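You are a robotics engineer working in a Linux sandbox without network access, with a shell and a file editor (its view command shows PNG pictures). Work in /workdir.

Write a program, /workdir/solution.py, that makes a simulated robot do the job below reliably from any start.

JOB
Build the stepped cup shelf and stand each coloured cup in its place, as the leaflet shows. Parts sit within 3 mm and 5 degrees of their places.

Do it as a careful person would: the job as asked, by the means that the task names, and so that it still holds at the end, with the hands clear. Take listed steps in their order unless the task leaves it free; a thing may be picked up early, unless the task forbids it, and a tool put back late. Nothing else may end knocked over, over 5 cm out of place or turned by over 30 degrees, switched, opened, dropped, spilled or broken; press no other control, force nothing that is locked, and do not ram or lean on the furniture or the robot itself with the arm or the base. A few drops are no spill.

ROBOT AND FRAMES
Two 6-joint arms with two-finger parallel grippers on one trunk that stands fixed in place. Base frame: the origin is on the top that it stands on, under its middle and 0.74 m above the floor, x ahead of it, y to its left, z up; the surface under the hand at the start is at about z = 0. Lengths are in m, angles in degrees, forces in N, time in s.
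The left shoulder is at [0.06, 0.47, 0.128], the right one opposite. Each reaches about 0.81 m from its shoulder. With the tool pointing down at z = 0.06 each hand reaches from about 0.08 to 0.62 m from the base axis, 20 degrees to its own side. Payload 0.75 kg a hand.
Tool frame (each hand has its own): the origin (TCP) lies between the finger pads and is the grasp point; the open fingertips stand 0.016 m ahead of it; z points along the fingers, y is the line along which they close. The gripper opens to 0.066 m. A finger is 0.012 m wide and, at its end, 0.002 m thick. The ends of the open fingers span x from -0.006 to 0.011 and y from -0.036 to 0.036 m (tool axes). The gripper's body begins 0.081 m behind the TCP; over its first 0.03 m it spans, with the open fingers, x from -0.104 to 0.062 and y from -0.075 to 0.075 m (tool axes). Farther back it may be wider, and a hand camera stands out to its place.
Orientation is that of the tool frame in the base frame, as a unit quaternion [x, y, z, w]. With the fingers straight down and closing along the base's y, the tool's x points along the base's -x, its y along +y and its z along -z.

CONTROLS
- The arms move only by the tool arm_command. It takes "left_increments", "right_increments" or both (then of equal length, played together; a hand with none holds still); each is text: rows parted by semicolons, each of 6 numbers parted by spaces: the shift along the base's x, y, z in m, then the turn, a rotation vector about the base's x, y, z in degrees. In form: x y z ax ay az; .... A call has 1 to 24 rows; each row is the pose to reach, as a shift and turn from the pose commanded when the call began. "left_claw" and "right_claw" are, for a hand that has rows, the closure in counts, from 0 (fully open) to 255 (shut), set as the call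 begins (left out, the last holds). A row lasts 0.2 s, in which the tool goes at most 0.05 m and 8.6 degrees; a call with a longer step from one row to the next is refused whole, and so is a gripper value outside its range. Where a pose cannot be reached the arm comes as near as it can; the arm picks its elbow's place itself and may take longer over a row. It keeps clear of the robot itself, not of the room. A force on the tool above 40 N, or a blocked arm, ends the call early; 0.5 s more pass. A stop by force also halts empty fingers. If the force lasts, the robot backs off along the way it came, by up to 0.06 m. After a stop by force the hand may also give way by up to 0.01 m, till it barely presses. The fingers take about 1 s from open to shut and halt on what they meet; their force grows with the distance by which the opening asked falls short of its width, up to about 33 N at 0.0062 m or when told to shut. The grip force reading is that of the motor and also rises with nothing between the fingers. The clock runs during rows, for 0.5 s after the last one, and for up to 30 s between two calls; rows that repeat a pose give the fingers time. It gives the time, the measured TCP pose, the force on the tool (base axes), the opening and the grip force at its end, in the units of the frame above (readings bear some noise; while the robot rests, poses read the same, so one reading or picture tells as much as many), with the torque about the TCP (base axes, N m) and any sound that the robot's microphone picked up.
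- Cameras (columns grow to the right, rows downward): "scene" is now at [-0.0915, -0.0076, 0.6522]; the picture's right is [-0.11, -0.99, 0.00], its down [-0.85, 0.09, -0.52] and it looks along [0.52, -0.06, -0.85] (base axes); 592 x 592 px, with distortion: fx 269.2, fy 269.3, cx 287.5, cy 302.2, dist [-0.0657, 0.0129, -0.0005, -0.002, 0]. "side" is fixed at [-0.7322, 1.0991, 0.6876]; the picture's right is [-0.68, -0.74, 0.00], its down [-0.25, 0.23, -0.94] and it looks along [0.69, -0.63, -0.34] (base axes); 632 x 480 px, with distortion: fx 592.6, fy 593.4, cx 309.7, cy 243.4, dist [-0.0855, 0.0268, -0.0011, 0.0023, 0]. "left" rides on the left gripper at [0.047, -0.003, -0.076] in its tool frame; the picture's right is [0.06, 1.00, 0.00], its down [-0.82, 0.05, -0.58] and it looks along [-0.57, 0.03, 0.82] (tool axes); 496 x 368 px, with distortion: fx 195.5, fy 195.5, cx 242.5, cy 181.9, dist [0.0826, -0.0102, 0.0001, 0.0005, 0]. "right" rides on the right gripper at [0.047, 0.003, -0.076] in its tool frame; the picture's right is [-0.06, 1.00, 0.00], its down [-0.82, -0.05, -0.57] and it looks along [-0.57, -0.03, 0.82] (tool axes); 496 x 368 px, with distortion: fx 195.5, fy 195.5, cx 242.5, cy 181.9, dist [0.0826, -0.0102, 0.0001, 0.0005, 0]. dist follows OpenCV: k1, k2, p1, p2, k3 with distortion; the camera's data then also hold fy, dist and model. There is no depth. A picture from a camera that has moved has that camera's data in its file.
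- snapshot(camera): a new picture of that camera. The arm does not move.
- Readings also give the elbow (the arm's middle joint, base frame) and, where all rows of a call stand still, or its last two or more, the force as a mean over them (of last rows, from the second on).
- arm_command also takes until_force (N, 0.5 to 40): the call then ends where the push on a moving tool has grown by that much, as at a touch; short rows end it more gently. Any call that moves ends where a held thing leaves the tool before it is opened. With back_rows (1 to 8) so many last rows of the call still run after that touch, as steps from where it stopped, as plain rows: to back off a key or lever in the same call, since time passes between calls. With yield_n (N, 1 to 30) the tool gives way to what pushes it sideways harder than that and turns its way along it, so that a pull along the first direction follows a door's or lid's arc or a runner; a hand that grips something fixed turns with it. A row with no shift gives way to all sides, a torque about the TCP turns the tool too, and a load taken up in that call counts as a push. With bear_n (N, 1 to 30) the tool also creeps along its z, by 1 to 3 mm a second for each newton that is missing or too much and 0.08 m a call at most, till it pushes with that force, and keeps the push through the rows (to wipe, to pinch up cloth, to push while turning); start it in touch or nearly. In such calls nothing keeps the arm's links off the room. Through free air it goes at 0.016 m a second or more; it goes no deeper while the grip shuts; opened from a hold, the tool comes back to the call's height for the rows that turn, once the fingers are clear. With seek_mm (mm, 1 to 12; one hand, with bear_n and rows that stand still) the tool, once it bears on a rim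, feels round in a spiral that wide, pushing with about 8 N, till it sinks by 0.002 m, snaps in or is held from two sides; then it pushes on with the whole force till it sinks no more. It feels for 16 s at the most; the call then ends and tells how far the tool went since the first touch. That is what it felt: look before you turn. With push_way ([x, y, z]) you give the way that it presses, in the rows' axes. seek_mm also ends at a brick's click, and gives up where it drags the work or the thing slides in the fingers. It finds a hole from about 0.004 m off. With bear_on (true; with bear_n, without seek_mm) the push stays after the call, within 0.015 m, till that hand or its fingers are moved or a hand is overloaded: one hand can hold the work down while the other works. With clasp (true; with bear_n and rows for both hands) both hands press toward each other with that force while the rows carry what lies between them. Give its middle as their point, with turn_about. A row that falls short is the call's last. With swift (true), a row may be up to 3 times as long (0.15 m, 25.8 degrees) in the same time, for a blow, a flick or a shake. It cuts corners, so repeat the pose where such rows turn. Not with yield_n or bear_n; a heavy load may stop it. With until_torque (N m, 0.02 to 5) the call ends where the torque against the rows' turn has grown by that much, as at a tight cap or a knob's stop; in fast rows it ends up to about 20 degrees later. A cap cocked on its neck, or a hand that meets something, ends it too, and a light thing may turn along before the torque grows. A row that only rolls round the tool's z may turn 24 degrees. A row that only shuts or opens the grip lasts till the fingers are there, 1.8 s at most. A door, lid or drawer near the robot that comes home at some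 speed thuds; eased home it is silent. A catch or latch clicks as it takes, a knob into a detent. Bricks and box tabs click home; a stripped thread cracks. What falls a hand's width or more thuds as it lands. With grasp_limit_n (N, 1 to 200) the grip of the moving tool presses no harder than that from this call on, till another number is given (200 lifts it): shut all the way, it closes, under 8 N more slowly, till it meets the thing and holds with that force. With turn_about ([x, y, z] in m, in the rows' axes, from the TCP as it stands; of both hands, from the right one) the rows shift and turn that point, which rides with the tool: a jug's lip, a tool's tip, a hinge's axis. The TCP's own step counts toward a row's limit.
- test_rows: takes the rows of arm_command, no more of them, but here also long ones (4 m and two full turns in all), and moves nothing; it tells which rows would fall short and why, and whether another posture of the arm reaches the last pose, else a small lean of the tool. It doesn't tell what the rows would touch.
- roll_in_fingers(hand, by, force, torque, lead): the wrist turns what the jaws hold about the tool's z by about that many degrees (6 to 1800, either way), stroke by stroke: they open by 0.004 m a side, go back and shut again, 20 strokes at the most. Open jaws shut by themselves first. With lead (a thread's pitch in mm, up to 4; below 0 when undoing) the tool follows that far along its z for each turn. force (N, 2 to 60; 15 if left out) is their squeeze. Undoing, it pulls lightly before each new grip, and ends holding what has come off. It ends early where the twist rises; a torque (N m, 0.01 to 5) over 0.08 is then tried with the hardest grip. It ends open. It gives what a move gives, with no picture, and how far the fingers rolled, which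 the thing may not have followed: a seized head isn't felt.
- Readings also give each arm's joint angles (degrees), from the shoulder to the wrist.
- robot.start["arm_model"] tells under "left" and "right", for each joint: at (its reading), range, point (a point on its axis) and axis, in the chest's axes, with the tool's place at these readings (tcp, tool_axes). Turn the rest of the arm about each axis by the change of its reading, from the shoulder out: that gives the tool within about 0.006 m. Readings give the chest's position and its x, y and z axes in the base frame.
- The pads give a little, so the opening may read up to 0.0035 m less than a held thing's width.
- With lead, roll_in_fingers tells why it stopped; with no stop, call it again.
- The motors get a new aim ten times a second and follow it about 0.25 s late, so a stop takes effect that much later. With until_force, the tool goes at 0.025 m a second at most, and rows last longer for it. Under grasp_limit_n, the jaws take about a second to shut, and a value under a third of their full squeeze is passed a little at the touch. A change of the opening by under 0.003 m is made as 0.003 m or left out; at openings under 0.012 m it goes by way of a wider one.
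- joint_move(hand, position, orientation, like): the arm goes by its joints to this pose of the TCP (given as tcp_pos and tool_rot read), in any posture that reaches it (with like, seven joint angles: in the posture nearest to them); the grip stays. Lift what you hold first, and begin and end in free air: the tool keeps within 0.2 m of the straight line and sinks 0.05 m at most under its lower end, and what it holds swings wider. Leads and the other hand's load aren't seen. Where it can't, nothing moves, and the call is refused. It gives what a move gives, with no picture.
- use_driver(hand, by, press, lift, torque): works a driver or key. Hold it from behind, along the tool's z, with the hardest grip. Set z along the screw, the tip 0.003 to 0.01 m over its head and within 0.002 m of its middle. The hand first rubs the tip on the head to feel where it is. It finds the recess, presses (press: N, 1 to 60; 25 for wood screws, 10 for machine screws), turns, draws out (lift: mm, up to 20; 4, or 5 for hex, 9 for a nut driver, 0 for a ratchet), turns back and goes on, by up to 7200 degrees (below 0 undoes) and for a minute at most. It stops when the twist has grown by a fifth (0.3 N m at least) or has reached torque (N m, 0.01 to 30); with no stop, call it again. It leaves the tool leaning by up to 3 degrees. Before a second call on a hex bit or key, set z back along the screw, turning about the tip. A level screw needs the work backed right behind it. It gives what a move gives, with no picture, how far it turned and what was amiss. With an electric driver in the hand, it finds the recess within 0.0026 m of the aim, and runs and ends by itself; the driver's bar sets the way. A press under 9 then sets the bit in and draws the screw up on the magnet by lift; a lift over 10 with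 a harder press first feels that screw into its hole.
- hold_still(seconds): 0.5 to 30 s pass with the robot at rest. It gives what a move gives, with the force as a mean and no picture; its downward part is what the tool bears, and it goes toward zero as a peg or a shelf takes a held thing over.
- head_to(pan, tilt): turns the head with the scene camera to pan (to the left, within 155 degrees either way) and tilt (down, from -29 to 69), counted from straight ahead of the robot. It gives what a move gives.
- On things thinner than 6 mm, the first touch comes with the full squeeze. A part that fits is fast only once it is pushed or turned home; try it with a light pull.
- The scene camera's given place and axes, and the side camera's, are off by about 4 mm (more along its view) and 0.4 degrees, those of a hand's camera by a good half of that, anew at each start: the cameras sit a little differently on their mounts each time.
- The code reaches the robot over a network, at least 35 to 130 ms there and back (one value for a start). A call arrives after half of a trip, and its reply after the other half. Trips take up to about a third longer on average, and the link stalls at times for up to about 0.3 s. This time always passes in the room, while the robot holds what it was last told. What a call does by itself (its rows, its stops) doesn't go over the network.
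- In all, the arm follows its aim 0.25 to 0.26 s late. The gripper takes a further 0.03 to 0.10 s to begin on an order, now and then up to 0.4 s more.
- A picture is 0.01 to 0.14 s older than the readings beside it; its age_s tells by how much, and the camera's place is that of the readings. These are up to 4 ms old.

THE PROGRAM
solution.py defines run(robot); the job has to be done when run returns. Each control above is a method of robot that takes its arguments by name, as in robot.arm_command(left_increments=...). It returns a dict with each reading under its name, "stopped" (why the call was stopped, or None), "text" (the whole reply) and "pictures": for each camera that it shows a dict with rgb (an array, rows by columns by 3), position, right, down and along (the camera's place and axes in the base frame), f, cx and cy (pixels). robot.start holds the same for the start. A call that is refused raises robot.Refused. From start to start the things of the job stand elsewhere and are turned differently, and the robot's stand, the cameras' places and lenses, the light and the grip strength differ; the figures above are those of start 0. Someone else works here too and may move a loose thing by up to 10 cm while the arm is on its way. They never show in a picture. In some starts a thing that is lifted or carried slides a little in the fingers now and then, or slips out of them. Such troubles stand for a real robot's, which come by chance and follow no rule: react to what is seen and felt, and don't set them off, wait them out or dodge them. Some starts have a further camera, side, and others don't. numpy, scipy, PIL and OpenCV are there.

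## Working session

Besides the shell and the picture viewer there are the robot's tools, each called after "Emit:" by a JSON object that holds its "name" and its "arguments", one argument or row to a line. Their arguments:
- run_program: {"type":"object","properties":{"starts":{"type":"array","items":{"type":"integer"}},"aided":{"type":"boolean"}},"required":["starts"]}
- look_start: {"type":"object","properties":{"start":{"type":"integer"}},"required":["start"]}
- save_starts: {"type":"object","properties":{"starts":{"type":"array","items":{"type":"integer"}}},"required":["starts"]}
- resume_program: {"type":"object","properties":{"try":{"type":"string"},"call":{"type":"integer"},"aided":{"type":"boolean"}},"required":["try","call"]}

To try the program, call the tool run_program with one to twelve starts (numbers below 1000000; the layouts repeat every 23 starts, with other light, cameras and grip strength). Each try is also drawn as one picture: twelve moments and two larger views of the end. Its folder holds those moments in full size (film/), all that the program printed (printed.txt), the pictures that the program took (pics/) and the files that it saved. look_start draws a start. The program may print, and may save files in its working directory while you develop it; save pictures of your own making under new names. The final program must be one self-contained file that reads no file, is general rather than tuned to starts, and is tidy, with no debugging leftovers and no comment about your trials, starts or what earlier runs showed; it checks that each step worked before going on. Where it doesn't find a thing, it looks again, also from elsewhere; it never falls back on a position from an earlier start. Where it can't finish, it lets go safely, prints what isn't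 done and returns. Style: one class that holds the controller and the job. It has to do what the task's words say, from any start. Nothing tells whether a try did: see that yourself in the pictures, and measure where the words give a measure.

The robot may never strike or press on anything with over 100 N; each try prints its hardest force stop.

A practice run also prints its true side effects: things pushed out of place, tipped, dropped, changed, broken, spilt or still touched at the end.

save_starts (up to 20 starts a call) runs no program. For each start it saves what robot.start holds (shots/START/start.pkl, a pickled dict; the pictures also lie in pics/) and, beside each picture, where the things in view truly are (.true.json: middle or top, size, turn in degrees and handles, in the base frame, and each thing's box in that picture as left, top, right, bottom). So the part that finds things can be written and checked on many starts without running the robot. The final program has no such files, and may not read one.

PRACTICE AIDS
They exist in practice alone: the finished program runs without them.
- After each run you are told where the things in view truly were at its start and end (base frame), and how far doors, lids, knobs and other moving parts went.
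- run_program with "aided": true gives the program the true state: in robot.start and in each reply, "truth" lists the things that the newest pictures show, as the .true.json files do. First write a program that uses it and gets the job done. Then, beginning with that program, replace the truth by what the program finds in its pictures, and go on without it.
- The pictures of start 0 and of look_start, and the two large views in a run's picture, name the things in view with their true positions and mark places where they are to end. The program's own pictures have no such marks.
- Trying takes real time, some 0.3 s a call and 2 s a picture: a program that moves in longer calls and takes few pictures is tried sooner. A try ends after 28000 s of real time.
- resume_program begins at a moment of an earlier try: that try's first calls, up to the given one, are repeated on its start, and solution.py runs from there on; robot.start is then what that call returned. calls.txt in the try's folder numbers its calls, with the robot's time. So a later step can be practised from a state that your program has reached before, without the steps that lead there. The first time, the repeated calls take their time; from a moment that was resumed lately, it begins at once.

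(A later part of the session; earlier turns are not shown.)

```bash
cd /workdir && wc -l src/* && cat src/a_head.py src/b_init.py src/d_survey.py
```

```text
  143 src/a_head.py
   17 src/b_init.py
  227 src/c_vision.py
  178 src/d_survey.py
  314 src/e_arm.py
  133 src/f_plan.py
  385 src/g_job.py
  185 src/z_dbg.py
    4 src/z_run.py
 1586 total
"""Builds the stepped cup shelf and stands the cups in their places.

Lengths are in mm and angles in degrees; a pose is a 4 x 4 matrix in the base frame.
"""
from contextlib import suppress
from itertools import chain, product
from types import SimpleNamespace as Record

import cv2
import numpy as np
from numpy.linalg import inv, norm
from scipy.spatial import ConvexHull, cKDTree
from scipy.spatial.transform import Rotation

# The leaflet: what goes where along the plinth, and on which tier, in order.
STEPS = (("upright", -132, 0), ("upright", -30, 0), ("upright", 132, 0), ("white", 51, 0), ("blue", -81, 0),
         ("long", 0, 1), ("upright", -110, 1), ("upright", 20, 1), ("upright", 110, 1),
         ("green", 65, 1), ("yellow", -45, 1),
         ("medium", 0, 2), ("upright", -88, 2), ("upright", -8, 2), ("red", 65, 2),
         ("short", -48, 3), ("white", -48, 3))
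TIER = 68
PLINTH_SLOTS = (-132, -30, 132)
BOARDS = {"long": (290, (-132, -110, -30, 20, 110, 132)), "medium": (246, (-110, -88, -8, 20, 110)),
          "short": (110, (-40, 40))}
# The cups, with the shares of red, green and blue in their colours.
CUPS = {"blue": (0.08, 0.26, 0.66), "red": (0.82, 0.09, 0.08), "green": (0.21, 0.53, 0.26),
        "yellow": (0.55, 0.41, 0.04), "white": (0.34, 0.35, 0.31)}
CUP_PROFILE = ((10.5, -15.5), (13.0, -9.5), (17.5, -1.5), (20.3, 8.5), (22, 14.7))
RIM = 3
PLAIN, DARK, COLOURED = range(3)

# The mix of the red, green and blue shares that tells a material from its surroundings,
# and by how much it exceeds the table's.
TINTS = {"wood": ((1, -2, 1), 0.13), "white": ((-1, -1, 2), 0.3), "blue": ((-1, -1, 2), 0.9),
         "green": ((-2, 2, 0), 0.55), "yellow": ((1, 1, -2), 0.35), "red": ((2, -2, 0), 0.9)}

# The arm: each joint's link and axis, its range with a margin, and the lag that friction causes.
LINKS = (((0, 0, 0), 2), ((0, 0, 0), 1), ((59.55, 0, 300), 1), ((0, 0, 200), 2), ((0, 0, 100), 1), ((0, 0, 199.8), 2))
JOINT_RANGE = np.array([(-150, 150), (-90, 70), (36, 168), (-110, 110), (15, 122), (-172, 172)]).T
FRICTION = np.array([0.22, 0.65, 0.5, 0.2, 0.18, 0.3])
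DWELL = 3
OPENING = 66
HOVER = 50
CUP_GRIP = 14
TIGHT = -0.15
SITE_X, SITE_Y = (160, 180, 200), 40
PARKING = (280, 480, 300)
LOOKOUTS = ((330, 300), (300, 100), (100, 250), (380, 450))
# Distance, lean and roll of the hand for a look at the whole shelf, and where the fingers leave the view free.
VIEWPOINTS = ((330, 20, 0), (240, 10, 50), (210, 20, -40))
SIGHT = np.array([-0.26, 0, 0.97])
# Shifts and turns with which a part is offered to its joint, one after another.
OFFERS = ((0, 0, 0), (0, 0, 0), (1.5, 0, 0), (-1.5, 0, 0), (0, 1.5, 0), (0, -1.5, 0), (0, 0, 0.6), (0, 0, -0.6),
          (1.7, 1.7, 0), (-1.7, -1.7, 0), (1.7, -1.7, 0), (-1.7, 1.7, 0), (3, 0, 0), (-3, 0, 0), (0, 3, 0), (0, -3, 0))
# How far the joints' readings and the hand's seat on the wrist may be off,
# and by how much that may change from one picture to the next.
ARM_DOUBT = (0.7, 0.6, 0.6, 2.5, 2.5, 2.5, 0.6, 0.6, 0.8, 0.25, 0.25, 0.1)
ARM_DRIFT = (0.015, 0.025, 0.025, 0.025, 0.025, 0.03, 0.15, 0.15, 0.15, 0.02, 0.02, 0.02)
# How much farther than that the shelf is looked for in a picture.
LEEWAY = (3, 3, 3, 1, 1, 1)

# One finger, from the plane of its pad outward: what it may hide, and the outline of its tip.
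FINGER_SHADE = (((-8, -1, 19), (8, -1, 19), (8, 4, 19), (-8, 4, 19), (22, -1, -45), (22, 42, -45),
                 (-20, -1, -45), (-20, 42, -45), (-20, 2, -75), (-20, 40, -75)),
                ((30, 3, -52), (30, 30, -52), (26, 3, -43), (26, 30, -43), (30, 3, -62), (30, 30, -62),
                 (0, 3, -78), (0, 32, -78), (0, 3, -43), (0, 30, -43)))
FINGER_BODY = ((-3, 9, 2, 16), (-7, 12, 11, 1), (-13, 16, 23, -20), (-20, 22, 38, -45), (-20, 30, 42, -65))
FINGER_TIP = ((9, 22.5, -5), (8.4, 0, 16), (-2.2, 0, 16), (-9, 1.85, -5))

# The map of the table.
CELL = 3
MAP_X, MAP_Y = np.meshgrid(np.arange(-90, 750, CELL), np.arange(-840, 660, CELL), indexing="ij")


def pose(x=0, y=0, z=0, rx=0, ry=0, rz=0):
    """The pose with this shift and this rotation vector."""
    matrix = np.eye(4)
    matrix[:3, :3] = cv2.Rodrigues(np.radians([rx, ry, rz]))[0]
    matrix[:3, 3] = x, y, z
    return matrix


def numbers(matrix):
    """The shift and the rotation vector of a pose."""
    return np.r_[matrix[:3, 3], Rotation.from_matrix(matrix[:3, :3]).as_rotvec(degrees=True)]


def moved(matrix, points):
    return np.asarray(points) @ matrix[:3, :3].T + matrix[:3, 3]


def heading(matrix):
    return np.degrees(np.arctan2(matrix[1, 0], matrix[0, 0]))


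def upright_at(matrix, z):
    """The pose without its tilt, at this height."""
    return pose(*matrix[:2, 3], z, rz=heading(matrix))


def between(start, end, shift, turn):
    """Poses along the straight way from one pose to another, no more than this shift and turn apart."""
    way, spin = (end - start)[:3, 3], numbers(inv(start) @ end)[3:]
    count = 1 + int(max(norm(way) / shift, norm(spin) / turn))
    return [pose(*way * share) @ start @ pose(0, 0, 0, *spin * share) for share in np.arange(1, count + 1) / count]


def cells(points):
    """The column and row of the table's map in which points lie."""
    return (points[..., 1::-1] - (MAP_Y[0, 0], MAP_X[0, 0])) / CELL


def grid(*ranges):
    return np.array(list(product(*ranges)), float)


def rectangle(length, width, z):
    return grid((-length / 2, length / 2), (-width / 2, width / 2), (z,))[[0, 2, 3, 1]]


def ring(radius, z, count=12):
    angle = np.linspace(0, 2 * np.pi, count, endpoint=False)
    return np.c_[radius * np.cos(angle), radius * np.sin(angle), np.full(count, z)]


def drum(radius, height):
    return np.vstack([ring(radius, 0), ring(radius, height)])


def solid(points):
    """The planes that bound the convex hull of the points."""
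    return np.unique(ConvexHull(points).equations.round(5), axis=0)


# Points on the gripper's body, in the tool's frame, and on the forearm.
GRIPPER_BODY = np.vstack([grid(np.linspace(-45, 62, 8), np.linspace(-75, 75, 7), (-81,)),
                          grid(np.linspace(-104, 62, 7), (-45, -15, 15, 45), (-85, -111)),
                          grid((64,), (-21, 21), (-64,)), grid((77,), (-21, 21), (-83,)),
                          grid((-104, -45, 10, 70), (-55, 0, 55), (-150,)), ring(45, -200, 8)])
FOREARM = np.vstack([ring(38, z, 8) for z in (100, 50, 0, -60, -120)])


class ShelfBuilder:
    """Looks, plans and moves the two arms till the shelf stands."""

    def __init__(self, robot):
        self.robot = robot
        self.mishaps = (RuntimeError, ValueError, IndexError, cv2.error, robot.Refused)
        self.shapes = self.make_shapes()
        self.arms = [self.make_arm("left", 1), self.make_arm("right", -1)]
        self.plinth = self.make_part("plinth", "built", pose(z=12))
        self.parts = [self.make_part(kind, "fixed", pose(x, y))
                      for kind, x, y in (("post", 0, 0), ("foot", 60, 470), ("foot", 60, -470))]
        self.walls = np.zeros((0, 3))
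        self.shelf_lost = self.shelf_sure = False
        self.permits = {}
        self.table = self.bare = self.clutter = self.site = self.rack = self.trouble = None
        # The uncertainty of both arms' offsets and of the shelf's shift and turn.
        self.covariance = np.diag(np.r_[ARM_DOUBT, ARM_DOUBT, 8, 8, 1.5] ** 2)

    # ------------------------------------------------------------------ finding things

    def without(self, *parts):
        return [other for other in self.parts if all(other is not part for part in parts)]

    def those(self, *states):
        return [part for part in self.parts if part.state in states]

    def on_map(self, view, layer, level):
        """A layer of the picture as seen from above, for things at this height."""
        points = np.c_[MAP_X.ravel(), MAP_Y.ravel(), np.full(MAP_X.size, level)]
        return self.sample(layer, self.project(view, points).reshape(*MAP_X.shape, 2))

    def unexplained(self, view, parts):
        """The pixels in which none of these parts shows."""
        mask = view.free.copy()
        for part in parts:
            for piece in self.shapes[part.kind].pieces:
                self.cover(view, mask, moved(part.pose, piece))
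        return mask

    def tint(self, view, material):
        """How much each pixel differs from the table toward the material, from 0 to 1."""
        shown = self.on_map(view, view.free, 0) > 0
        middle = shown & (np.hypot(MAP_X - 250, MAP_Y / 2) < 260)
        table = np.median(self.on_map(view, view.image, 0)[middle if middle.sum() > 5000 else shown], 0)
        (mix, excess), light = TINTS[material], view.image.sum(2)
        tint = np.clip((view.image @ np.float32(mix) / (light + 30) - table @ mix / (table.sum() + 30)) / excess, 0, 1)
        return tint * np.clip(4 * light / table.sum() - 1.4, 0, 1) if material == "white" else tint

    def search(self, view, group, turns, known):
        """The likeliest shifts and turns on the table for a group of parts, given as it would rest at the origin."""
        level, eye = group[0].pose[2, 3], view.eye[:3, 3]
        like = np.where(self.unexplained(view, known), self.tint(view, self.shapes[group[0].kind].material), 0.25)
        evidence = np.float32(self.on_map(view, like - 0.25, level) - 0.25) * self.table
        size = max(self.shapes[part.kind].radius + norm(part.pose[:2, 3]) for part in group)
        half = int(size / CELL) + 10

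        def template(near, turn):
            inside = np.zeros((2 * half + 1,) * 2, np.float32)
            for part in group:
                for piece in self.shapes[part.kind].pieces:
                    sight = moved(pose(*near, rz=turn) @ part.pose, piece) - eye
                    flat = (eye[:2] + sight[:, :2] * (level - eye[2]) / sight[:, 2:] - near) / CELL + half
                    cv2.fillConvexPoly(inside, cv2.convexHull(flat[:, ::-1].round().astype(np.int32)), 1)
            around = cv2.dilate(inside, np.ones((7, 7))) - inside
            return inside / inside.sum() - 0.7 * around / around.sum()

        def best_turns(near):
            """For every cell the best score and its turn, with the parts seen as they would be at this spot."""
            scores = np.array([cv2.filter2D(evidence, -1, template(near, turn), borderType=cv2.BORDER_CONSTANT)
                               for turn in turns])
            return (scores.max(0) + 0.15) * self.table, np.take(turns, scores.argmax(0))

        rough, found = best_turns(eye[:2] + (0.6 * eye[2], 0))[0], []
        while len(found) < 4 and rough.max() > max([0.1] + [0.6 * score for score, _ in found]):
            near = MAP_X.flat[rough.argmax()], MAP_Y.flat[rough.argmax()]
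            nearby = np.hypot(MAP_X - near[0], MAP_Y - near[1]) < max(35, 0.7 * size)
            rough[nearby] = 0
            scores, turned = best_turns(near)
            cell = (scores * nearby).argmax()
            found.append((scores.flat[cell], pose(MAP_X.flat[cell], MAP_Y.flat[cell], rz=turned.flat[cell])))
        return found

    def colour(self, view, place):
        """The colour of the cup that stands at this pose."""
        pixels = self.project(view, moved(place, np.vstack([ring(6, 14), ring(12, 14)])))[None]
        shown = self.sample(view.image, pixels)[self.sample(view.free, pixels) > 0]
        shares = np.median(shown, 0) if len(shown) else np.ones(3)
        return min(CUPS, key=lambda name: norm(shares / (shares.sum() + 1e-6) - CUPS[name]))

    def measure(self, view, part, doubt, ignored=()):
        """Fits a part; a cup has to have its colour, and what has unlike ends is tried both ways round."""
        def slots(result):
            edge = result.edge
            return edge.votes[edge.dark].sum() - 0.3 * edge.weight[edge.dark].sum() if edge else 0

        turns = (0, 180) if part.kind in ("plinth", "long", "medium") else (0,)
        results = [self.refit(view, [Record(kind=part.kind, pose=part.pose @ pose(rz=turn))], doubt, [part, *ignored])
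                   for turn in turns]
        result = max(results, key=lambda result: result.score + 2 * slots(result))
        if part.kind in CUPS and result.match and self.colour(view, result.places[0]) != part.kind:
            result.match = 0
        return result

    def locate(self, view, group, rests):
        """Looks anywhere on the table for a group of parts that would rest at the origin in these poses."""
        def models(place):
            return [Record(kind=part.kind, pose=place @ rest) for part, rest in zip(group, rests)]

        kind = group[0].kind
        turns = range(-30, 31, 4) if kind == "leaflet" else range(0, 180 if len(group) in (1, 8) else 360, 4)
        turns = (0,) if kind in CUPS else turns
        doubt = ((5, 5, 6, 4, 4, 3) if kind in BOARDS else (15, 15, 6, 0.4, 2, 6) if kind == "leaflet"
                 else (5, 5, 3, 0.4, 0.4, 3))
        found, known = [], self.without(*group)
        for score, place in self.search(view, models(pose()), turns, known):
            result = (self.refit(view, models(place), doubt, group) if group[1:]
                      else self.measure(view, models(place)[0], doubt, group))
            if result.match > 0.2 and all(norm((other.pose - result.places[0])[:3, 3]) > 25 for other in known):
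                found.append((score + result.match, result))
        merit, result = max(found, key=lambda entry: entry[0], default=(0, None))
        if merit < 0.6:
            return False
        for part, place in zip(group, result.places):
            part.pose = place
        self.parts = known + group
        return True

    def find_table(self, view):
        """Finds the table's far and right edges, beyond which walls may stand."""
        red, green, blue = np.moveaxis(self.on_map(view, view.image / (view.image.sum(2)[..., None] + 30), 0), 2, 0)
        bare = np.uint8((green - blue > 0.085) & (red + blue < 2 * green - 0.04))
        _, labels, stats, _ = cv2.connectedComponentsWithStats(cv2.morphologyEx(bare, cv2.MORPH_OPEN, np.ones((9, 9))))
        top = labels == 1 + stats[1:, cv2.CC_STAT_AREA].argmax()
        sides = ConvexHull(np.c_[MAP_X[top], MAP_Y[top]]).equations
        self.walls = sides[sides[:, 0] - sides[:, 1] > 0.5]
        self.table = (np.stack([MAP_X, MAP_Y], 2) @ self.walls[:, :2].T + self.walls[:, 2]).max(2) < 0

    def find_clutter(self, view):
        """Maps what else lies on the table, and where it is known to be bare."""
        light = np.log(self.on_map(view, view.image.sum(2), 0) + 30)
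        marks = np.abs(light - cv2.GaussianBlur(light, (0, 0), 2)) > 0.075

        def shown(parts):
            return cv2.erode(self.on_map(view, self.unexplained(view, parts), 0), np.ones((9, 9))) > 0

        self.clutter = marks & shown(self.parts)
        # A board may lie on battens, which then stick out from under it.
        _, heaps = cv2.connectedComponents(np.uint8(~shown([part for part in self.parts if part.kind in BOARDS])))
        propped = np.isin(heaps, heaps[cv2.dilate(np.uint8(self.clutter), np.ones((5, 5))) > 0]) & (heaps > 0)
        self.bare = self.table & ~self.clutter & ~propped & shown(self.those("fixed", "racked"))

    def scene_view(self):
        for arm in self.arms:
            self.park(arm)
        return self.mask_arms(self.make_view(self.robot.snapshot(camera="scene")["pictures"]["scene"]))

    def mask_arms(self, view):
        for arm in self.arms:
            joints = [frame[:3, 3] for frame in self.frames(arm, arm.joints)]
            for start, end in zip(joints[1:], joints[2:]):
                self.cover(view, view.free, np.vstack([point + grid(*[(-30, 30)] * 3) for point in (start, end)]))
        return view

    def overviews(self):
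        """Pictures of the table: from the head, then from the hands at several places."""
        yield self.scene_view()
        for (x, aside), arm in product(LOOKOUTS, self.arms):
            y = aside * np.sign(arm.shoulder[1, 3])
            self.travel(arm, pose(x, y, 310, rz=np.degrees(np.arctan2(y - arm.shoulder[1, 3], x - 60))) @ pose(ry=155))
            yield self.look(arm)

    def survey(self):
        """Finds the leaflet and all parts, the largest first."""
        def group(kind, state, places):
            return [self.make_part(kind, state, pose(*place)) for place in places]

        wanted = [group("leaflet", "fixed", [(0, 0, 0)]), [self.plinth], group("long", "loose", [(0, 0, 12)]),
                  group("upright", "racked", grid((-75, -25, 25, 75), (-44, 44), (44,))),
                  *(group(kind, "loose", [(0, 0, 12)]) for kind in ("medium", "short")),
                  *(group(kind, "loose", [(0, 0, 15.5)]) for kind in (*CUPS, "white"))]
        self.robot.head_to(pan=-8, tilt=55)
        first = None
        for view in self.overviews():
            if first is None:
                first = view
                self.find_table(view)
            wanted = [parts for parts in wanted if not self.locate(view, parts, [part.pose for part in parts])]
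            if all(parts[0].kind == "leaflet" for parts in wanted):
                break
        else:
            raise RuntimeError("cannot find: " + ", ".join(parts[0].kind for parts in wanted))
        self.rack = self.make_part("rack", "fixed", self.those("racked")[0].pose @ pose(75, 44, -36))
        self.parts.append(self.rack)
        self.find_clutter(first)
        self.plinth.pose = upright_at(self.plinth.pose, 12)
```

View /workdir/runs/032_start151/pics/008_scene.png

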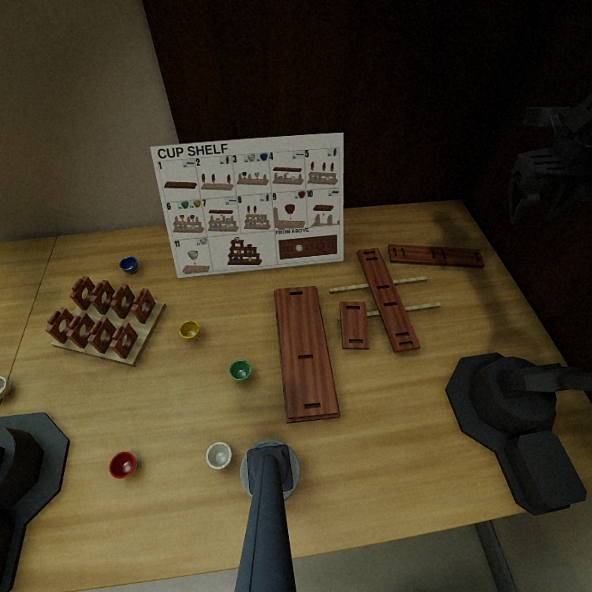

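```bash
cd /workdir && cat src/c_vision.py && cat runs/032_start151/calls.txt | cut -c1-150
```

```text
    # ------------------------------------------------------------------ shapes

    @staticmethod
    def make_part(kind, state, place):
        """A thing on the table; its state is fixed, racked, loose, held or built."""
        return Record(kind=kind, state=state, pose=place, step=None, origin=None, failures=[], seatings=0)

    @staticmethod
    def shape(material, solids, lines=(), rings=()):
        """A model: convex solids, and points on its edges.

        A line is (start, end, what lies to its left); a ring is (pose, radius, what lies inside, slope
        of the wall), where a ring with a slope counts only where the wall turns out of sight.
        """
        rows = []
        for start, end, mark in lines:
            span = np.subtract(end, start)
            for share in np.linspace(1.5 / norm(span), 1 - 1.5 / norm(span), int(norm(span)) - 2):
                rows.append([*(start + share * span), *(span / norm(span)), 0, 0, 0, mark])
        for frame, radius, mark, slope in rings:
            for out in ring(1, 0, 96):
                wall = np.zeros(3) if slope is None else (out - [0, 0, slope]) / np.hypot(1, slope)
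                rows.append([*moved(frame, radius * out), *frame[:3, :3] @ [-out[1], out[0], 0], *wall, mark])
        rows = np.reshape(rows, (-1, 10))
        corners = np.vstack([*solids, rows[:, :3]])
        return Record(material=material, pieces=solids, solids=[solid(piece) for piece in solids],
                      points=rows[:, :3], tangents=rows[:, 3:6], walls=rows[:, 6:9], marks=rows[:, 9],
                      radius=norm(corners, axis=1).max(), height=np.ptp(corners[:, 2]))

    def wooden(self, blocks, slots=(), rings=()):
        """A model of convex blocks, each a stack of rectangles (length, width, z), with slots (x, z of the face)."""
        solids = [np.vstack([rectangle(*level) for level in block]) for block in blocks]
        loops = [(loop, PLAIN) for corners in solids for loop in corners.reshape(-1, 4, 3)]
        loops += [(rectangle(9, 31, z)[::np.sign(z)] + (x, 0, 0), DARK) for x, z in slots]
        lines = [(loop[i - 1], loop[i], mark) for loop, mark in loops for i in range(4)]
        lines += [(start, end, PLAIN) for corners in solids for start, end in zip(corners, corners[4:])]
        return self.shape("wood", solids, lines, rings)

    def make_shapes(self):
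        """The models of all things; wooden parts are as large as their eased edges make them look."""
        shapes = {kind: self.wooden([[(length, 57.7, z) for z in (-6, 6)]], list(product(slots, (-6, 6))))
                  for kind, (length, slots) in BOARDS.items()}
        shapes["plinth"] = self.wooden([[(310, 104, -12), (310, 104, -2)], [(300, 94, -2), (300, 94, 12)]],
                                       [(x, 12) for x in PLINTH_SLOTS])
        tenons = [[(8.6, 30, 28 * end), (8.6, 30, 36.2 * end), (4.8, 26.2, 39 * end)] for end in (1, -1)]
        shapes["upright"] = self.wooden([[(11.4, 57.6, -28), (11.4, 57.6, 28)], *tenons],
                                        rings=[(pose(x, ry=90), 16, PLAIN, None) for x in (-5.7, 5.7)])
        radii, heights = np.array(CUP_PROFILE).T
        levels = np.linspace(heights[0], heights[-1], 17)
        wall = np.interp(levels, heights, radii)
        rings = [(pose(z=z), radius, PLAIN, slope) for z, radius, slope in zip(levels, wall, np.gradient(wall, levels))]
        rings += [(pose(z=heights[-1]), radii[-1], COLOURED, None), (pose(z=heights[-1]), radii[-1] - RIM, DARK, None)]
        bowl = np.vstack([ring(radius, z, 24) for radius, z in CUP_PROFILE])
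        shapes.update({colour: self.shape(colour, [bowl], rings=rings) for colour in CUPS})
        tips = [(np.add(FINGER_TIP, (0, OPENING / 2, 0)) * (1, side, 1))[::side] for side in (1, -1)]
        shapes["fingers"] = self.shape(None, [], [(tip[i], tip[i + 1], DARK) for tip in tips for i in range(3)])
        sheet = np.array([(0, -210, 0), (0, 210, 0), (145, 210, 262), (145, -210, 262)])
        shapes["leaflet"] = self.shape("white", [np.vstack([sheet, grid((160,), (-210, 210), (0, 262))])],
                                       [(sheet[i - 1], sheet[i], PLAIN) for i in range(4)])
        shapes["rack"] = self.shape(None, [grid((-102, 102), (-87, 87), (-8, 8))])
        shapes["post"] = self.shape(None, [np.vstack([drum(53, 42), ring(44, 58)]),
                                           np.vstack([drum(36, 70), ring(30, 450) - (105, 0, 0)])])
        shapes["foot"] = self.shape(None, [drum(108, 20), drum(70, 90), drum(48, 150)])
        return shapes

    # ------------------------------------------------------------------ pictures

    @staticmethod
    def make_view(picture):
        image = cv2.GaussianBlur(picture["rgb"].astype(np.float32), (0, 0), 0.7)
        eye = pose(*np.multiply(picture["position"], 1000))
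        eye[:3, :3] = Rotation.from_matrix(np.c_[picture["right"], picture["down"], picture["along"]]).as_matrix()
        lens = [[picture["f"], 0, picture["cx"]], [0, picture.get("fy", picture["f"]), picture["cy"]], [0, 0, 1]]
        return Record(image=image, eye=eye, lens=np.array(lens), dist=np.array(picture.get("dist", [0] * 5), float),
                      slopes=[cv2.Sobel(image, -1, dx, 1 - dx, scale=0.125) for dx in (1, 0)],
                      free=np.pad(np.ones(np.subtract(image.shape[:2], 6), np.uint8), 3))

    @staticmethod
    def project(view, points):
        seen = moved(inv(view.eye), points)
        x, y = (seen[:, :2] / np.maximum(seen[:, 2:], 1e-3)).T
        r2 = np.minimum(x * x + y * y, 3)
        k1, k2, p1, p2, k3 = view.dist
        gain = 1 + r2 * (k1 + r2 * (k2 + r2 * k3))
        bent = np.c_[x * gain + 2 * p1 * x * y + p2 * (r2 + 2 * x * x),
                     y * gain + 2 * p2 * x * y + p1 * (r2 + 2 * y * y)]
        return np.clip(bent @ view.lens[:2, :2] + view.lens[:2, 2], -1e4, 1e4)

    @staticmethod
    def rays(view, pixels):
        flat = cv2.undistortPoints(pixels.reshape(-1, 1, 2), view.lens, view.dist)[:, 0]
        return np.c_[flat, np.ones(len(flat))] @ view.eye[:3, :3].T

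    @staticmethod
    def sample(image, pixels):
        return cv2.remap(image, pixels.astype(np.float32), None, cv2.INTER_LINEAR)

    def cover(self, view, mask, points):
        """Clears the mask where the convex hull of the points shows."""
        seen = moved(inv(view.eye), points)
        ahead, behind = seen[seen[:, 2] > 1], seen[seen[:, 2] <= 1, None]
        if not len(ahead):
            return
        cuts = behind + (ahead - behind) * (1 - behind[..., 2:]) / (ahead - behind)[..., 2:]
        seen = np.vstack([ahead, *cuts])
        area, corners = cv2.intersectConvexConvex(cv2.convexHull(np.float32(seen[:, :2] / seen[:, 2:])),
                                                  np.float32(rectangle(3.2, 3.2, 0)[:, :2]))
        if area > 0:
            corners = np.c_[corners[:, 0], np.ones(len(corners))]
            border = moved(view.eye, np.vstack(np.linspace(corners, np.roll(corners, -1, 0), 10, axis=1)))
            cv2.fillPoly(mask, [self.project(view, border).round().astype(np.int32)], 0)

    def first_hit(self, origin, rays, parts, places, shrink=0.0):
        """How far each ray goes till it meets a part, and that part's index (-1 for none)."""
        reach, index = np.full(len(rays), np.inf), np.full(len(rays), -1)
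        units = rays / norm(rays, axis=1)[:, None]
        for i, (part, place) in enumerate(zip(parts, places)):
            shape, offset = self.shapes[part.kind], place[:3, 3] - origin
            near = np.flatnonzero(offset @ offset - (units @ offset) ** 2 < (shape.radius + 2) ** 2)
            for planes in shape.solids:
                normals = planes[:, :3] @ place[:3, :3].T
                rate = rays[near] @ normals.T + 1e-12
                cross = (normals @ offset - planes[:, 3] - shrink) / rate
                enter = np.where(rate < 0, cross, 0).max(1)
                hit = (enter < np.where(rate > 0, cross, np.inf).min(1)) & (enter < reach[near])
                reach[near[hit]], index[near[hit]] = enter[hit], i
        return reach, index

    def outline(self, view, parts, places, others):
        """The points of the parts' edges that ought to show, about four pixels apart."""
        origin, rows = view.eye[:3, 3], []
        for i, (part, place) in enumerate(zip(parts, places)):
            shape = self.shapes[part.kind]
            points = moved(place, shape.points)
            pixels, sight = self.project(view, points), points - origin
            # A glazed wall that faces downward mirrors the table and shows no edge.
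            walls = shape.walls @ place[:3, :3].T
            shown = (np.abs((walls * sight).sum(1)) < 0.07 * norm(sight, axis=1)) & (walls[:, 2] > -0.1)
            k = np.flatnonzero(shown & (self.sample(view.free, pixels[None])[0] > 0) & (sight @ view.eye[:3, 2] > 20))
            along = self.project(view, points[k] + shape.tangents[k] @ place[:3, :3].T) - pixels[k]
            step = norm(along, axis=1) + 1e-9
            keep = np.diff(np.r_[0, np.cumsum(step)] // 4) > 0
            rows.append(np.c_[points[k], pixels[k], along[:, ::-1] * (1, -1) / step[:, None],
                              np.full(len(k), i), shape.marks[k]][keep])
        parts, places, rows = [*parts, *others], [*places, *(part.pose for part in others)], np.vstack(rows)
        rows = rows[self.first_hit(origin, rows[:, :3] - origin, parts, places, 0.3)[0] > 1]
        if len(rows) < 8:
            return None
        edge = Record(points=rows[:, :3], pixels=rows[:, 3:5], normals=rows[:, 5:7], part=rows[:, 7].astype(int),
                      dark=rows[:, 8] == DARK, weight=np.ones(len(rows)))
        materials = np.array([str(self.shapes[part.kind].material) for part in parts] + [""])
        sides = [materials[self.first_hit(origin, self.rays(view, edge.pixels + side * edge.normals), parts, places)[1]]
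                 == materials[edge.part] for side in (0.7, -0.7)]
        tints = np.array([TINTS[name][0] if name in TINTS else (0, 0, 0) for name in materials])
        edge.tint = tints[edge.part] * np.where(rows[:, 8] == COLOURED, 1, sides[0].astype(int) - sides[1])[:, None]
        # Edges that lie side by side blur into one and count for less.
        i, j = cKDTree(edge.pixels).query_pairs(3.6, output_type="ndarray").T
        apart = np.abs(((edge.pixels[i] - edge.pixels[j]) * edge.normals[i]).sum(1))
        crowded = (np.abs((edge.normals[i] * edge.normals[j]).sum(1)) > 0.9) & (apart > 0.5) & (apart < 2.8)
        edge.weight[i[crowded]] = edge.weight[j[crowded]] = 0.3
        return edge

    def edge_candidates(self, view, edge, reach):
        """For each outline point the five likeliest edges along its normal: offsets and strengths."""
        offsets = np.arange(-reach - 2.0, reach + 3)
        normal = edge.normals[:, None]
        pixels = edge.pixels[:, None] + offsets[:, None] * normal
        colour, dx, dy = (sum(self.sample(layer, pixels + k * normal[..., ::-1] * (1, -1)) for k in (-1.2, 0, 1.2)) / 3
                          for layer in (view.image, *view.slopes))
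        across = norm(dx * normal[..., :1] + dy * normal[..., 1:], axis=2)
        along = norm(dx * normal[..., 1:] - dy * normal[..., :1], axis=2)[:, 2:-2]
        before, peak, after = across[:, 1:-3], across[:, 2:-2], across[:, 3:-1]
        strength = np.maximum(peak - along - 0.8, 0) / (colour[:, 2:-2].mean(2) + 25)
        strength /= strength + 0.05
        tint = (colour * edge.tint[:, None]).sum(2) / (colour.sum(2) + 30)
        light = np.log(colour[..., 0] + 10)
        by_tint = np.clip(0.3 + (tint[:, 4:] - tint[:, :-4]) / 0.08, 0.1, 1)
        by_shade = np.clip(0.4 - (light[:, 4:] - light[:, :-4]) / 0.2, 0.15, 1)
        strength *= np.where(edge.tint.any(1)[:, None], by_tint, np.where(edge.dark[:, None], by_shade, 0.8))
        strength *= (peak >= before) & (peak > after) & (self.sample(view.free, pixels[:, 2:-2]) > 0)
        found = offsets[2:-2] + 0.5 * (before - after) / np.minimum(before - 2 * peak + after, -1e-6)
        best = np.argsort(-strength, axis=1)[:, :5]
        return np.take_along_axis(found, best, 1), np.take_along_axis(strength, best, 1) * edge.weight[:, None]

    def fit(self, view, parts, frame, root, ignored=()):
        """Moves the parts' models, as one body, onto the picture's edges.

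        They move by a shift and a turn in the frame, which is the root times six independent unknowns of unit spread.
        """
        def places(state):
            return [frame @ pose(*root @ state) @ inv(frame) @ part.pose for part in parts]

        state, random = np.zeros(6), np.random.default_rng(0)
        # The points of one edge err alike, so in the end each is trusted only a little.
        for stage, (widest, trust) in enumerate(((30, 1), (6, 0.4), (3, 0.15))):
            edge = self.outline(view, parts, places(state), self.without(*parts, *ignored))
            if edge is None:
                return Record(match=0, score=0, count=0, edge=None)
            pull = np.stack([((self.project(view, edge.points + 0.1 * axis) - edge.pixels) * edge.normals).sum(1) * 10
                             for axis in np.eye(3)], 1)
            twist = np.radians(np.cross(edge.points - frame[:3, 3], pull))
            slope = np.c_[pull @ frame[:3, :3], twist @ frame[:3, :3]] @ root
            reach = int(np.clip(2.5 * np.percentile(norm(slope, axis=1), 80), 3, widest))
            found, strength = self.edge_candidates(view, edge, reach)
            tries = np.tile(state, (1 if stage else 20 + 3 * reach, 1))
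            tries[1:] += random.normal(size=tries[1:].shape) * random.uniform(0.3, 1.5, (len(tries) - 1, 1))
            for width in np.geomspace(max(reach / 3.5, 1), 0.7, 6 if stage else 10):
                votes = strength * np.exp(-0.5 * ((found - ((tries - state) @ slope.T)[..., None]) / width) ** 2)
                aim, weight = (votes * found).sum(2) / (votes.sum(2) + 1e-9), trust * votes.max(2) / width ** 2
                certainty = slope.T * weight[:, None] @ slope + np.eye(6)
                tries = np.linalg.solve(certainty, ((weight * (aim + slope @ state)) @ slope)[..., None])[..., 0]
            votes = (strength * np.exp(-0.5 * (found - ((tries - state) @ slope.T)[..., None]) ** 2)).max(2)
            scores = votes.sum(1) - 0.5 * (tries ** 2).sum(1)
            best = scores.argmax()
            state = tries[best]
        # A model that has slid along its long edges still matches those: the worst direction counts.
        edge.votes, telling = votes[best], (pull / norm(pull, axis=1)[:, None] @ ring(1, 0, 16).T) ** 2
        return Record(edge=edge, state=state, certainty=certainty[best], places=places(state),
                      score=scores[best], count=edge.weight.sum(),
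                      match=((edge.votes @ telling + 0.3) / (edge.weight @ telling + 1)).min())

    def refit(self, view, parts, doubt, ignored=(), frame=None):
        """Fits parts whose pose is known but for these six standard deviations."""
        if frame is None:
            frame = pose(*np.mean([part.pose[:3, 3] for part in parts], 0))
        return self.fit(view, parts, frame, np.diag(doubt), ignored)

1 1.6 s head_to
2 7.0 s arm_command
3 11.6 s arm_command
4 17.0 s arm_command
5 19.6 s arm_command
6 19.6 s snapshot
7 35.4 s arm_command
8 35.5 s snapshot
9 40.4 s arm_command
10 44.8 s arm_command
11 44.9 s snapshot
12 49.6 s arm_command
13 55.0 s arm_command
14 56.8 s arm_command
15 56.9 s snapshot
16 62.7 s arm_command
17 64.5 s arm_command
18 69.9 s arm_command
19 71.7 s arm_command
20 71.7 s snapshot
21 77.5 s arm_command
22 79.2 s arm_command
23 84.7 s arm_command
24 87.4 s arm_command
25 87.5 s snapshot
26 93.2 s arm_command
27 96.0 s arm_command
28 101.5 s arm_command
29 104.2 s arm_command
30 104.3 s snapshot
31 110.1 s arm_command
32 112.9 s arm_command
33 115.9 s arm_command
34 116.0 s snapshot
35 119.7 s arm_command
36 122.6 s arm_command
37 122.7 s snapshot
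38 126.0 s arm_command
```

```bash
cd /workdir && python3 mm.py v/m.png 4 1 runs/032_start151/pics/011_left.png runs/032_start151/pics/020_left.png runs/032_start151/pics/034_left.png runs/032_start151/pics/046_left.png runs/032_start151/pics/015_right.png runs/032_start151/pics/027_right.png runs/032_start151/pics/041_right.png runs/032_start151/pics/000_left.png; cat src/e_arm.py
```

```text
    # ------------------------------------------------------------------ the arms

    def make_arm(self, name, side):
        arm = Record(name=name, shoulder=pose(60, 470 * side, 128), offsets=np.zeros(12), bias=np.zeros(6),
                     shifts=[], held=None, grip=None, taken=None, spot=None, setbacks=0, adrift=False)
        self.heed(arm, self.robot.start)
        arm.mount = inv(self.frames(arm, arm.joints)[-1]) @ self.make_view(self.robot.start["pictures"][name]).eye
        self.guess_command(arm)
        return arm

    @staticmethod
    def frames(arm, joints):
        frames = [arm.shoulder]
        for (link, axis), angle in zip(LINKS, joints):
            frames.append(frames[-1] @ pose(*link, *np.eye(3)[axis] * angle))
        return frames[1:]

    @staticmethod
    def inverse(arm, tool):
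        """The joint angles for a pose; out of reach, the elbow's angle leaves its range."""
        wrist = tool[:3, 3] - LINKS[5][0][2] * tool[:3, 2] - arm.shoulder[:3, 3]
        (ahead, _, rise), lower = LINKS[2][0], LINKS[3][0][2] + LINKS[4][0][2]
        upper, skew = np.hypot(ahead, rise), np.arctan2(ahead, rise)
        bend = np.arccos(np.clip((wrist @ wrist - upper ** 2 - lower ** 2) / (2 * upper * lower), -1, 1))
        lean = np.arctan2(norm(wrist[:2]), wrist[2]) - np.arctan2(lower * np.sin(bend), upper + lower * np.cos(bend))
        waist, shoulder, elbow = np.degrees([np.arctan2(wrist[1], wrist[0]), lean - skew, bend + skew])
        rest = (pose(rz=waist) @ pose(ry=shoulder + elbow)).T @ tool
        return np.r_[waist, shoulder, elbow, np.degrees([np.arctan2(rest[1, 2], rest[0, 2]),
                                                         np.arccos(np.clip(rest[2, 2], -1, 1)),
                                                         np.arctan2(rest[2, 1], -rest[2, 0])])]

    def sag(self, arm, joints):
        """How far the soft joints give under the arm's weight."""
        frames = self.frames(arm, joints)
        moment = 0.4 * np.cross(frames[5][:3, 2], (0, 0, -1))
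        upper, lower = np.sin(np.radians([joints[1] + 11, joints[1] + joints[2]]))
        wrist = moment @ frames[3][:3, 2], moment @ frames[4][:3, 1]
        return np.array([0, 1.2 * upper + 0.6 * lower, 0.5 * lower, *wrist, 0])

    def guess_command(self, arm):
        arm.command = self.frames(arm, arm.joints - self.sag(arm, arm.joints))[-1]

    def tool(self, arm, offsets=None):
        """Where the tool truly is, as far as the pictures have told."""
        offsets = arm.offsets if offsets is None else offsets
        return self.frames(arm, arm.joints + offsets[:6])[-1] @ pose(*offsets[6:])

    def solve(self, arm, tool):
        """What the joints read when the tool truly has this pose."""
        return self.inverse(arm, tool @ pose(*-arm.offsets[6:])) - arm.offsets[:6]

    def heed(self, arm, reply):
        read = pose(*np.multiply(reply[arm.name + "_tcp_pos"], 1000))
        read[:3, :3] = Rotation.from_quat(reply[arm.name + "_tool_rot"]).as_matrix()
        arm.joints, arm.width = self.inverse(arm, read), reply[arm.name + "_width"] * 1000
        if arm.held:
            arm.held.pose = self.tool(arm) @ arm.grip

    @staticmethod
    def rows(arm, poses):
        """The argument that commands the poses, one to a row; a turn may grow beyond half a circle."""
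        rows, before = [], np.zeros(3)
        for aim in poses:
            turn = numbers(aim @ inv(arm.command))[3:]
            before = turn * (1 - 360 / norm(turn)) if norm(turn - before) > 200 else turn
            rows.append(" ".join(f"{number:.5f}" for number in (*(aim - arm.command)[:3, 3] / 1000, *before)))
        return {arm.name + "_increments": "; ".join(rows)}

    def send(self, arm, poses, **options):
        for first in range(0, len(poses), 24):
            batch = poses[first:first + 24]
            reply = self.robot.arm_command(**self.rows(arm, batch), **options)
            self.heed(arm, reply)
            arm.command = batch[-1]
            if reply["stopped"] or "out of reach" in reply["text"]:
                self.guess_command(arm)
                arm.adrift = True
                raise RuntimeError(f"the {arm.name} arm has stopped short: {reply['stopped'] or 'out of reach'}")

    def drive(self, arm, path):
        """Runs the arm through joint readings till it rests, commanding as much more as weight and friction take."""
        poses, push, path = [arm.command], np.zeros(6), np.clip(path, *JOINT_RANGE)
        for before, joints in zip([arm.joints, *path], path):
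            push = np.clip(push + 4 * (joints - before), -FRICTION, FRICTION)
            aim = self.frames(arm, joints - self.sag(arm, joints) + arm.bias + push)[-1]
            poses += between(poses[-1], aim, 45, 8)
        self.send(arm, poses[1:] + poses[-1:] * DWELL)
        if norm((self.frames(arm, arm.joints)[-1] - self.frames(arm, path[-1])[-1])[:3, 3]) > 28:
            arm.adrift = True
            raise RuntimeError(f"the {arm.name} arm is held up")

    def follow(self, arm, stops, step=15):
        """Moves the tool on straight lines through the poses."""
        stops = [self.tool(arm), *stops]
        self.drive(arm, [self.solve(arm, tool) for a, b in zip(stops, stops[1:]) for tool in between(a, b, step, 4)])

    def miss(self, arm, target):
        """How far what the hand holds, or else the fingertips, are from where the target pose puts them."""
        points = moved(arm.grip, self.shapes[arm.held.kind].points) if arm.held else grid((0,), (-30, 30), (16,))
        error = moved(self.tool(arm), points) - moved(target, points)
        return norm(error[:, :2], axis=1).max(), error[:, 2].mean()

    def settle(self, arm, target, tolerance, depth=2.0):
        """Moves through free air to the pose, and again while the readings are too far off, sideways or in height."""
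        blocked = 0
        for attempt in range(10):
            self.follow(arm, [target])
            aside, above = self.miss(arm, target)
            if max(aside / tolerance, abs(above) / depth) < 1 + 0.25 * max(attempt - 4, 0):
                return
            blocked = blocked + 1 if above > 5 else 0
            if blocked > 2:
                break
            if blocked < 2:
                arm.bias = np.clip(arm.bias + 0.3 * np.clip(self.solve(arm, target) - arm.joints, -1, 1), -1, 1)
        if blocked or aside > 4:
            raise RuntimeError(f"the {arm.name} hand does not get to its place")

    def claw(self, arm, opening, force=200):
        self.send(arm, [arm.command], grasp_limit_n=force, **{arm.name + "_claw": round(255 * (1 - opening / OPENING))})

    # ------------------------------------------------------------------ keeping clear

    def obstacles(self, parts):
        """The planes of all the parts' solids, the table and the walls, and where each solid's planes begin."""
        solids = [planes @ inv(part.pose) for part in parts for planes in self.shapes[part.kind].solids]
        solids += [np.array([[-x, -y, 0, 10 - offset]]) for x, y, offset in self.walls] + [np.array([[0, 0, 1, 20]])]
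        return np.vstack(solids), np.cumsum([0] + [len(planes) for planes in solids[:-1]])

    @staticmethod
    def gaps(points, obstacles):
        """How far the points stay from each solid."""
        planes, starts = obstacles
        return np.maximum.reduceat(planes[:, :3] @ points.T + planes[:, 3:], starts).min(1)

    def hand_points(self, opening, kind=None, grip=None):
        """Points all over the gripper and what it holds, in the tool's frame."""
        fingers = [grid((low, high), side * (opening / 2 + np.array([0, thick])), (z,))
                   for low, high, thick, z in FINGER_BODY for side in (1, -1)]
        load = [moved(grip, self.shapes[kind].points[::14])] if kind else []
        return np.vstack([*fingers, *load, GRIPPER_BODY])

    def clearance(self, arm, joints, points, obstacles):
        frames = self.frames(arm, joints + arm.offsets[:6])
        return self.gaps(np.vstack([moved(frames[5], points), moved(frames[3], FOREARM)]), obstacles).min()

    def slack(self, joints):
        return min((joints - JOINT_RANGE[0]).min(), (JOINT_RANGE[1] - joints).min())

    def ease(self, arm, tool, points, obstacles, lifts=(0, HOVER)):
        """How well the tool takes a pose and rises from it: 1 with ease, 0 with no margin, below TIGHT not at all."""
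        postures = [self.solve(arm, pose(z=lift) @ tool) for lift in lifts]
        ease = min(1, *(self.slack(joints) / 15 for joints in postures))
        if ease > TIGHT:
            ease = min(ease, *((self.clearance(arm, joints, points, obstacles) - 2) / 15 for joints in postures))
        if ease > TIGHT and not self.permitted(arm, tool, 7):
            return min(ease, 0) if self.permitted(arm, tool, 1) else -1
        return ease

    def raised(self, arm, tool, height):
        """The joints for the pose lifted to a height, and drawn toward the shoulder as far as that takes."""
        tool = pose(z=max(height - tool[2, 3], 0)) @ tool
        inward = (arm.shoulder - tool)[:2, 3]
        for _ in range(40):
            if self.solve(arm, tool)[2] > JOINT_RANGE[0, 2]:
                break
            tool = pose(*inward * 0.015) @ tool
        return np.clip(self.solve(arm, tool), *JOINT_RANGE)

    def way(self, arm, target, height):
        """The joint readings on the way to a pose: up to a height, across and down."""
        stops = [arm.joints, self.raised(arm, self.tool(arm), height), self.raised(arm, target, height),
                 self.solve(arm, target)]
        path = [joints for a, b in zip(stops, stops[1:])
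                for joints in np.linspace(a, b, 2 + int(norm((b - a) / (3, 3, 3.3, 5, 5, 5))))[1:]]
        return path[:-1] + [(path[-2] + path[-1]) / 2, path[-1]]

    def permitted(self, arm, tool, margin):
        """Whether the robot lets the tool come this near to its own shoulder, and nearer by the margin."""
        inward, key = (arm.shoulder - tool)[:2, 3], (arm.name, margin, *self.solve(arm, tool).round())
        if norm(inward) < 225 and key not in self.permits:
            path = np.array(self.way(arm, pose(*margin * inward / norm(inward)) @ tool, 200))
            poses = [self.frames(arm, joints)[-1] for joints in path[np.linspace(0, len(path) - 1, 24).astype(int)]]
            answer = self.robot.test_rows(**self.rows(arm, poses))["text"]
            self.permits[key] = "robot's body" not in answer and "no clear posture" not in answer
        return self.permits.get(key, True)

    def travel(self, arm, target, lowest=100):
        """Brings the tool to a pose, over the height at which it keeps clearest of everything."""
        if arm.adrift:
            self.take_bearings(arm)
        if not np.allclose(target, self.parking(arm)):
            self.park(self.arms[arm is self.arms[0]])
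        points = self.hand_points(arm.width, arm.held and arm.held.kind, arm.grip)
        obstacles, ways = self.obstacles(self.without(arm.held)), []
        for height in range(lowest, 400, 35):
            path = self.way(arm, target, height)
            room = np.array([self.clearance(arm, joints, points, obstacles) for joints in path])
            ways.append(((np.maximum(30 - room, 0) ** 3).sum() / 100 + len(path), path))
            if room.min() > 30:
                break
        self.drive(arm, min(ways, key=lambda way: way[0])[1])

    def take_bearings(self, arm):
        """After a stop the commanded pose is known only roughly; a move by the joints, out in the open, sets it."""
        arm.adrift = False
        self.park(arm)
        self.heed(arm, self.robot.joint_move(hand=arm.name, position=(arm.command[:3, 3] / 1000).tolist(),
                                             orientation=Rotation.from_matrix(arm.command[:3, :3]).as_quat().tolist(),
                                             like=np.insert(arm.joints, 2, 0).tolist()))

    @staticmethod
    def parking(arm):
        return pose(PARKING[0], PARKING[1] * np.sign(arm.shoulder[1, 3]), PARKING[2], ry=180)

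    def parked(self, arm):
        return norm((self.tool(arm) - self.parking(arm))[:3, 3]) < 30

    def park(self, arm):
        """Takes the arm out of the other's way and out of the head camera's view."""
        if not self.parked(arm):
            self.travel(arm, self.parking(arm), 100 if self.table is not None else 300)

    # ------------------------------------------------------------------ the hand cameras

    def hand_view(self, arm):
        """A picture from the hand, with the fingers masked; it tells how the camera and a held part sit."""
        view = self.make_view(self.robot.snapshot(camera=arm.name)["pictures"][arm.name])
        tool = self.tool(arm)
        if arm.width > OPENING - 0.5 and len(arm.shifts) < 3:
            view.eye = tool @ arm.mount
            result = self.refit(view, [Record(kind="fingers", pose=tool)], (2.5, 2.5, 2.5, 0, 0, 0), frame=tool)
            if result.match > 0.45:
                arm.shifts.append(numbers(inv(result.places[0]) @ tool)[:3])
        view.eye = tool @ pose(*np.median(arm.shifts or [(0, 0, 0)], 0)) @ arm.mount
        if arm.held:
            self.see_grip(arm, view)
        for piece, side in product(FINGER_SHADE, (1, -1)):
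            self.cover(view, view.free, moved(tool, np.add(piece, (0, arm.width / 2, 0)) * (1, side, 1)))
        return view

    def register(self, arm, view):
        """Sets the camera's pose by the shelf, and learns the arm's offsets from that as a Kalman filter does."""
        def shift(x, y, turn):
            return pose(x, y) @ self.plinth.pose @ pose(rz=turn) @ inv(self.plinth.pose)

        shelf, tool, own = self.those("built"), self.tool(arm), np.arange(12) + 12 * (arm is self.arms[1])
        effect = np.zeros((6, 27))
        effect[:, own] = np.transpose([numbers(inv(self.tool(arm, arm.offsets + unit)) @ tool) for unit in np.eye(12)])
        effect[:, 24:] = np.transpose([numbers(inv(tool) @ shift(*unit) @ tool) for unit in np.eye(3)])
        root = np.linalg.cholesky(effect @ self.covariance @ effect.T + np.diag(LEEWAY) ** 2)
        result = self.fit(view, shelf, tool, root)
        if result.count < 40 or result.match < 0.25:
            return False
        self.covariance[own, own] += np.square(ARM_DRIFT)
        self.doubt_shelf(0.1)
        effect = inv(root) @ effect
        news, evidence = result.certainty - 0.99 * np.eye(6), result.certainty @ result.state
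        # If the picture differs too much from what was expected, the shelf has been nudged.
        if evidence @ inv(news + news @ effect @ self.covariance @ effect.T @ news) @ evidence > 40:
            self.doubt_shelf(2)
        self.covariance = inv(inv(self.covariance) + effect.T @ news @ effect)
        change, camera = self.covariance @ effect.T @ evidence, inv(tool) @ view.eye
        for each, offsets in zip(self.arms, change[:24].reshape(2, 12)):
            each.offsets += offsets
        motion = shift(*change[24:])
        for part in shelf:
            part.pose = motion @ part.pose
        view.eye = self.tool(arm) @ camera
        return True

    def doubt_shelf(self, shift):
        """Allows for the shelf having shifted by about so much."""
        self.covariance[24:, 24:] += np.diag((shift, shift, shift / 3.5)) ** 2

    def see_grip(self, arm, view):
        """Measures how the held part sits in the fingers, in which it may have turned or slid down."""
        tool, part, best = self.tool(arm), arm.held, 0.17
        believed, doubt = tool @ arm.grip, np.array((4, 0.8, 5, 1, 1.5 if part.kind in CUPS else 4, 1))
        for drop, scale in ((0, 1), (0, 2.5), (8, 1.5), (16, 1.5), (24, 1.5)):
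            model = Record(kind=part.kind, pose=pose(z=-drop) @ believed)
            result = self.refit(view, [model], doubt * scale, [part], tool @ pose(z=8))
            if result.match > best + 0.08:
                best, arm.grip = result.match, inv(tool) @ result.places[0]
            if best > 0.45:
                break
        part.pose = tool @ arm.grip

    def lose_shelf(self):
        """Has the shelf looked for, unless that has just been done."""
        if not self.shelf_sure:
            self.shelf_lost = True
            raise RuntimeError("the shelf is not where it was")

    def look(self, arm, focus=None):
        """Takes a picture from the hand and brings what is held, the shelf and the loose things nearby up to date.

        The part in focus is left to the caller, but for the plinth: that has to be seen.
        """
        view = self.hand_view(arm)
        near = self.site is not None and not self.shelf_lost and norm((self.plinth.pose - view.eye)[:2, 3]) < 380
        view.shelf_seen = (focus is self.plinth or near) and self.register(arm, view)
        if focus is self.plinth and not view.shelf_seen:
            self.lose_shelf()
        if arm.held:
            arm.held.pose = self.tool(arm) @ arm.grip
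        for group in [self.those("racked"), *([part] for part in self.those("loose"))]:
            if any(norm((part.pose - view.eye)[:3, 3]) < 330 for part in group) and group[0] is not focus:
                result = self.refit(view, group, (6, 6, 1.5, 0.7, 0.7, 2))
                if result.count > 25 and result.match > 0.35:
                    for part, place in zip(group, result.places):
                        part.pose = place
        return view
```

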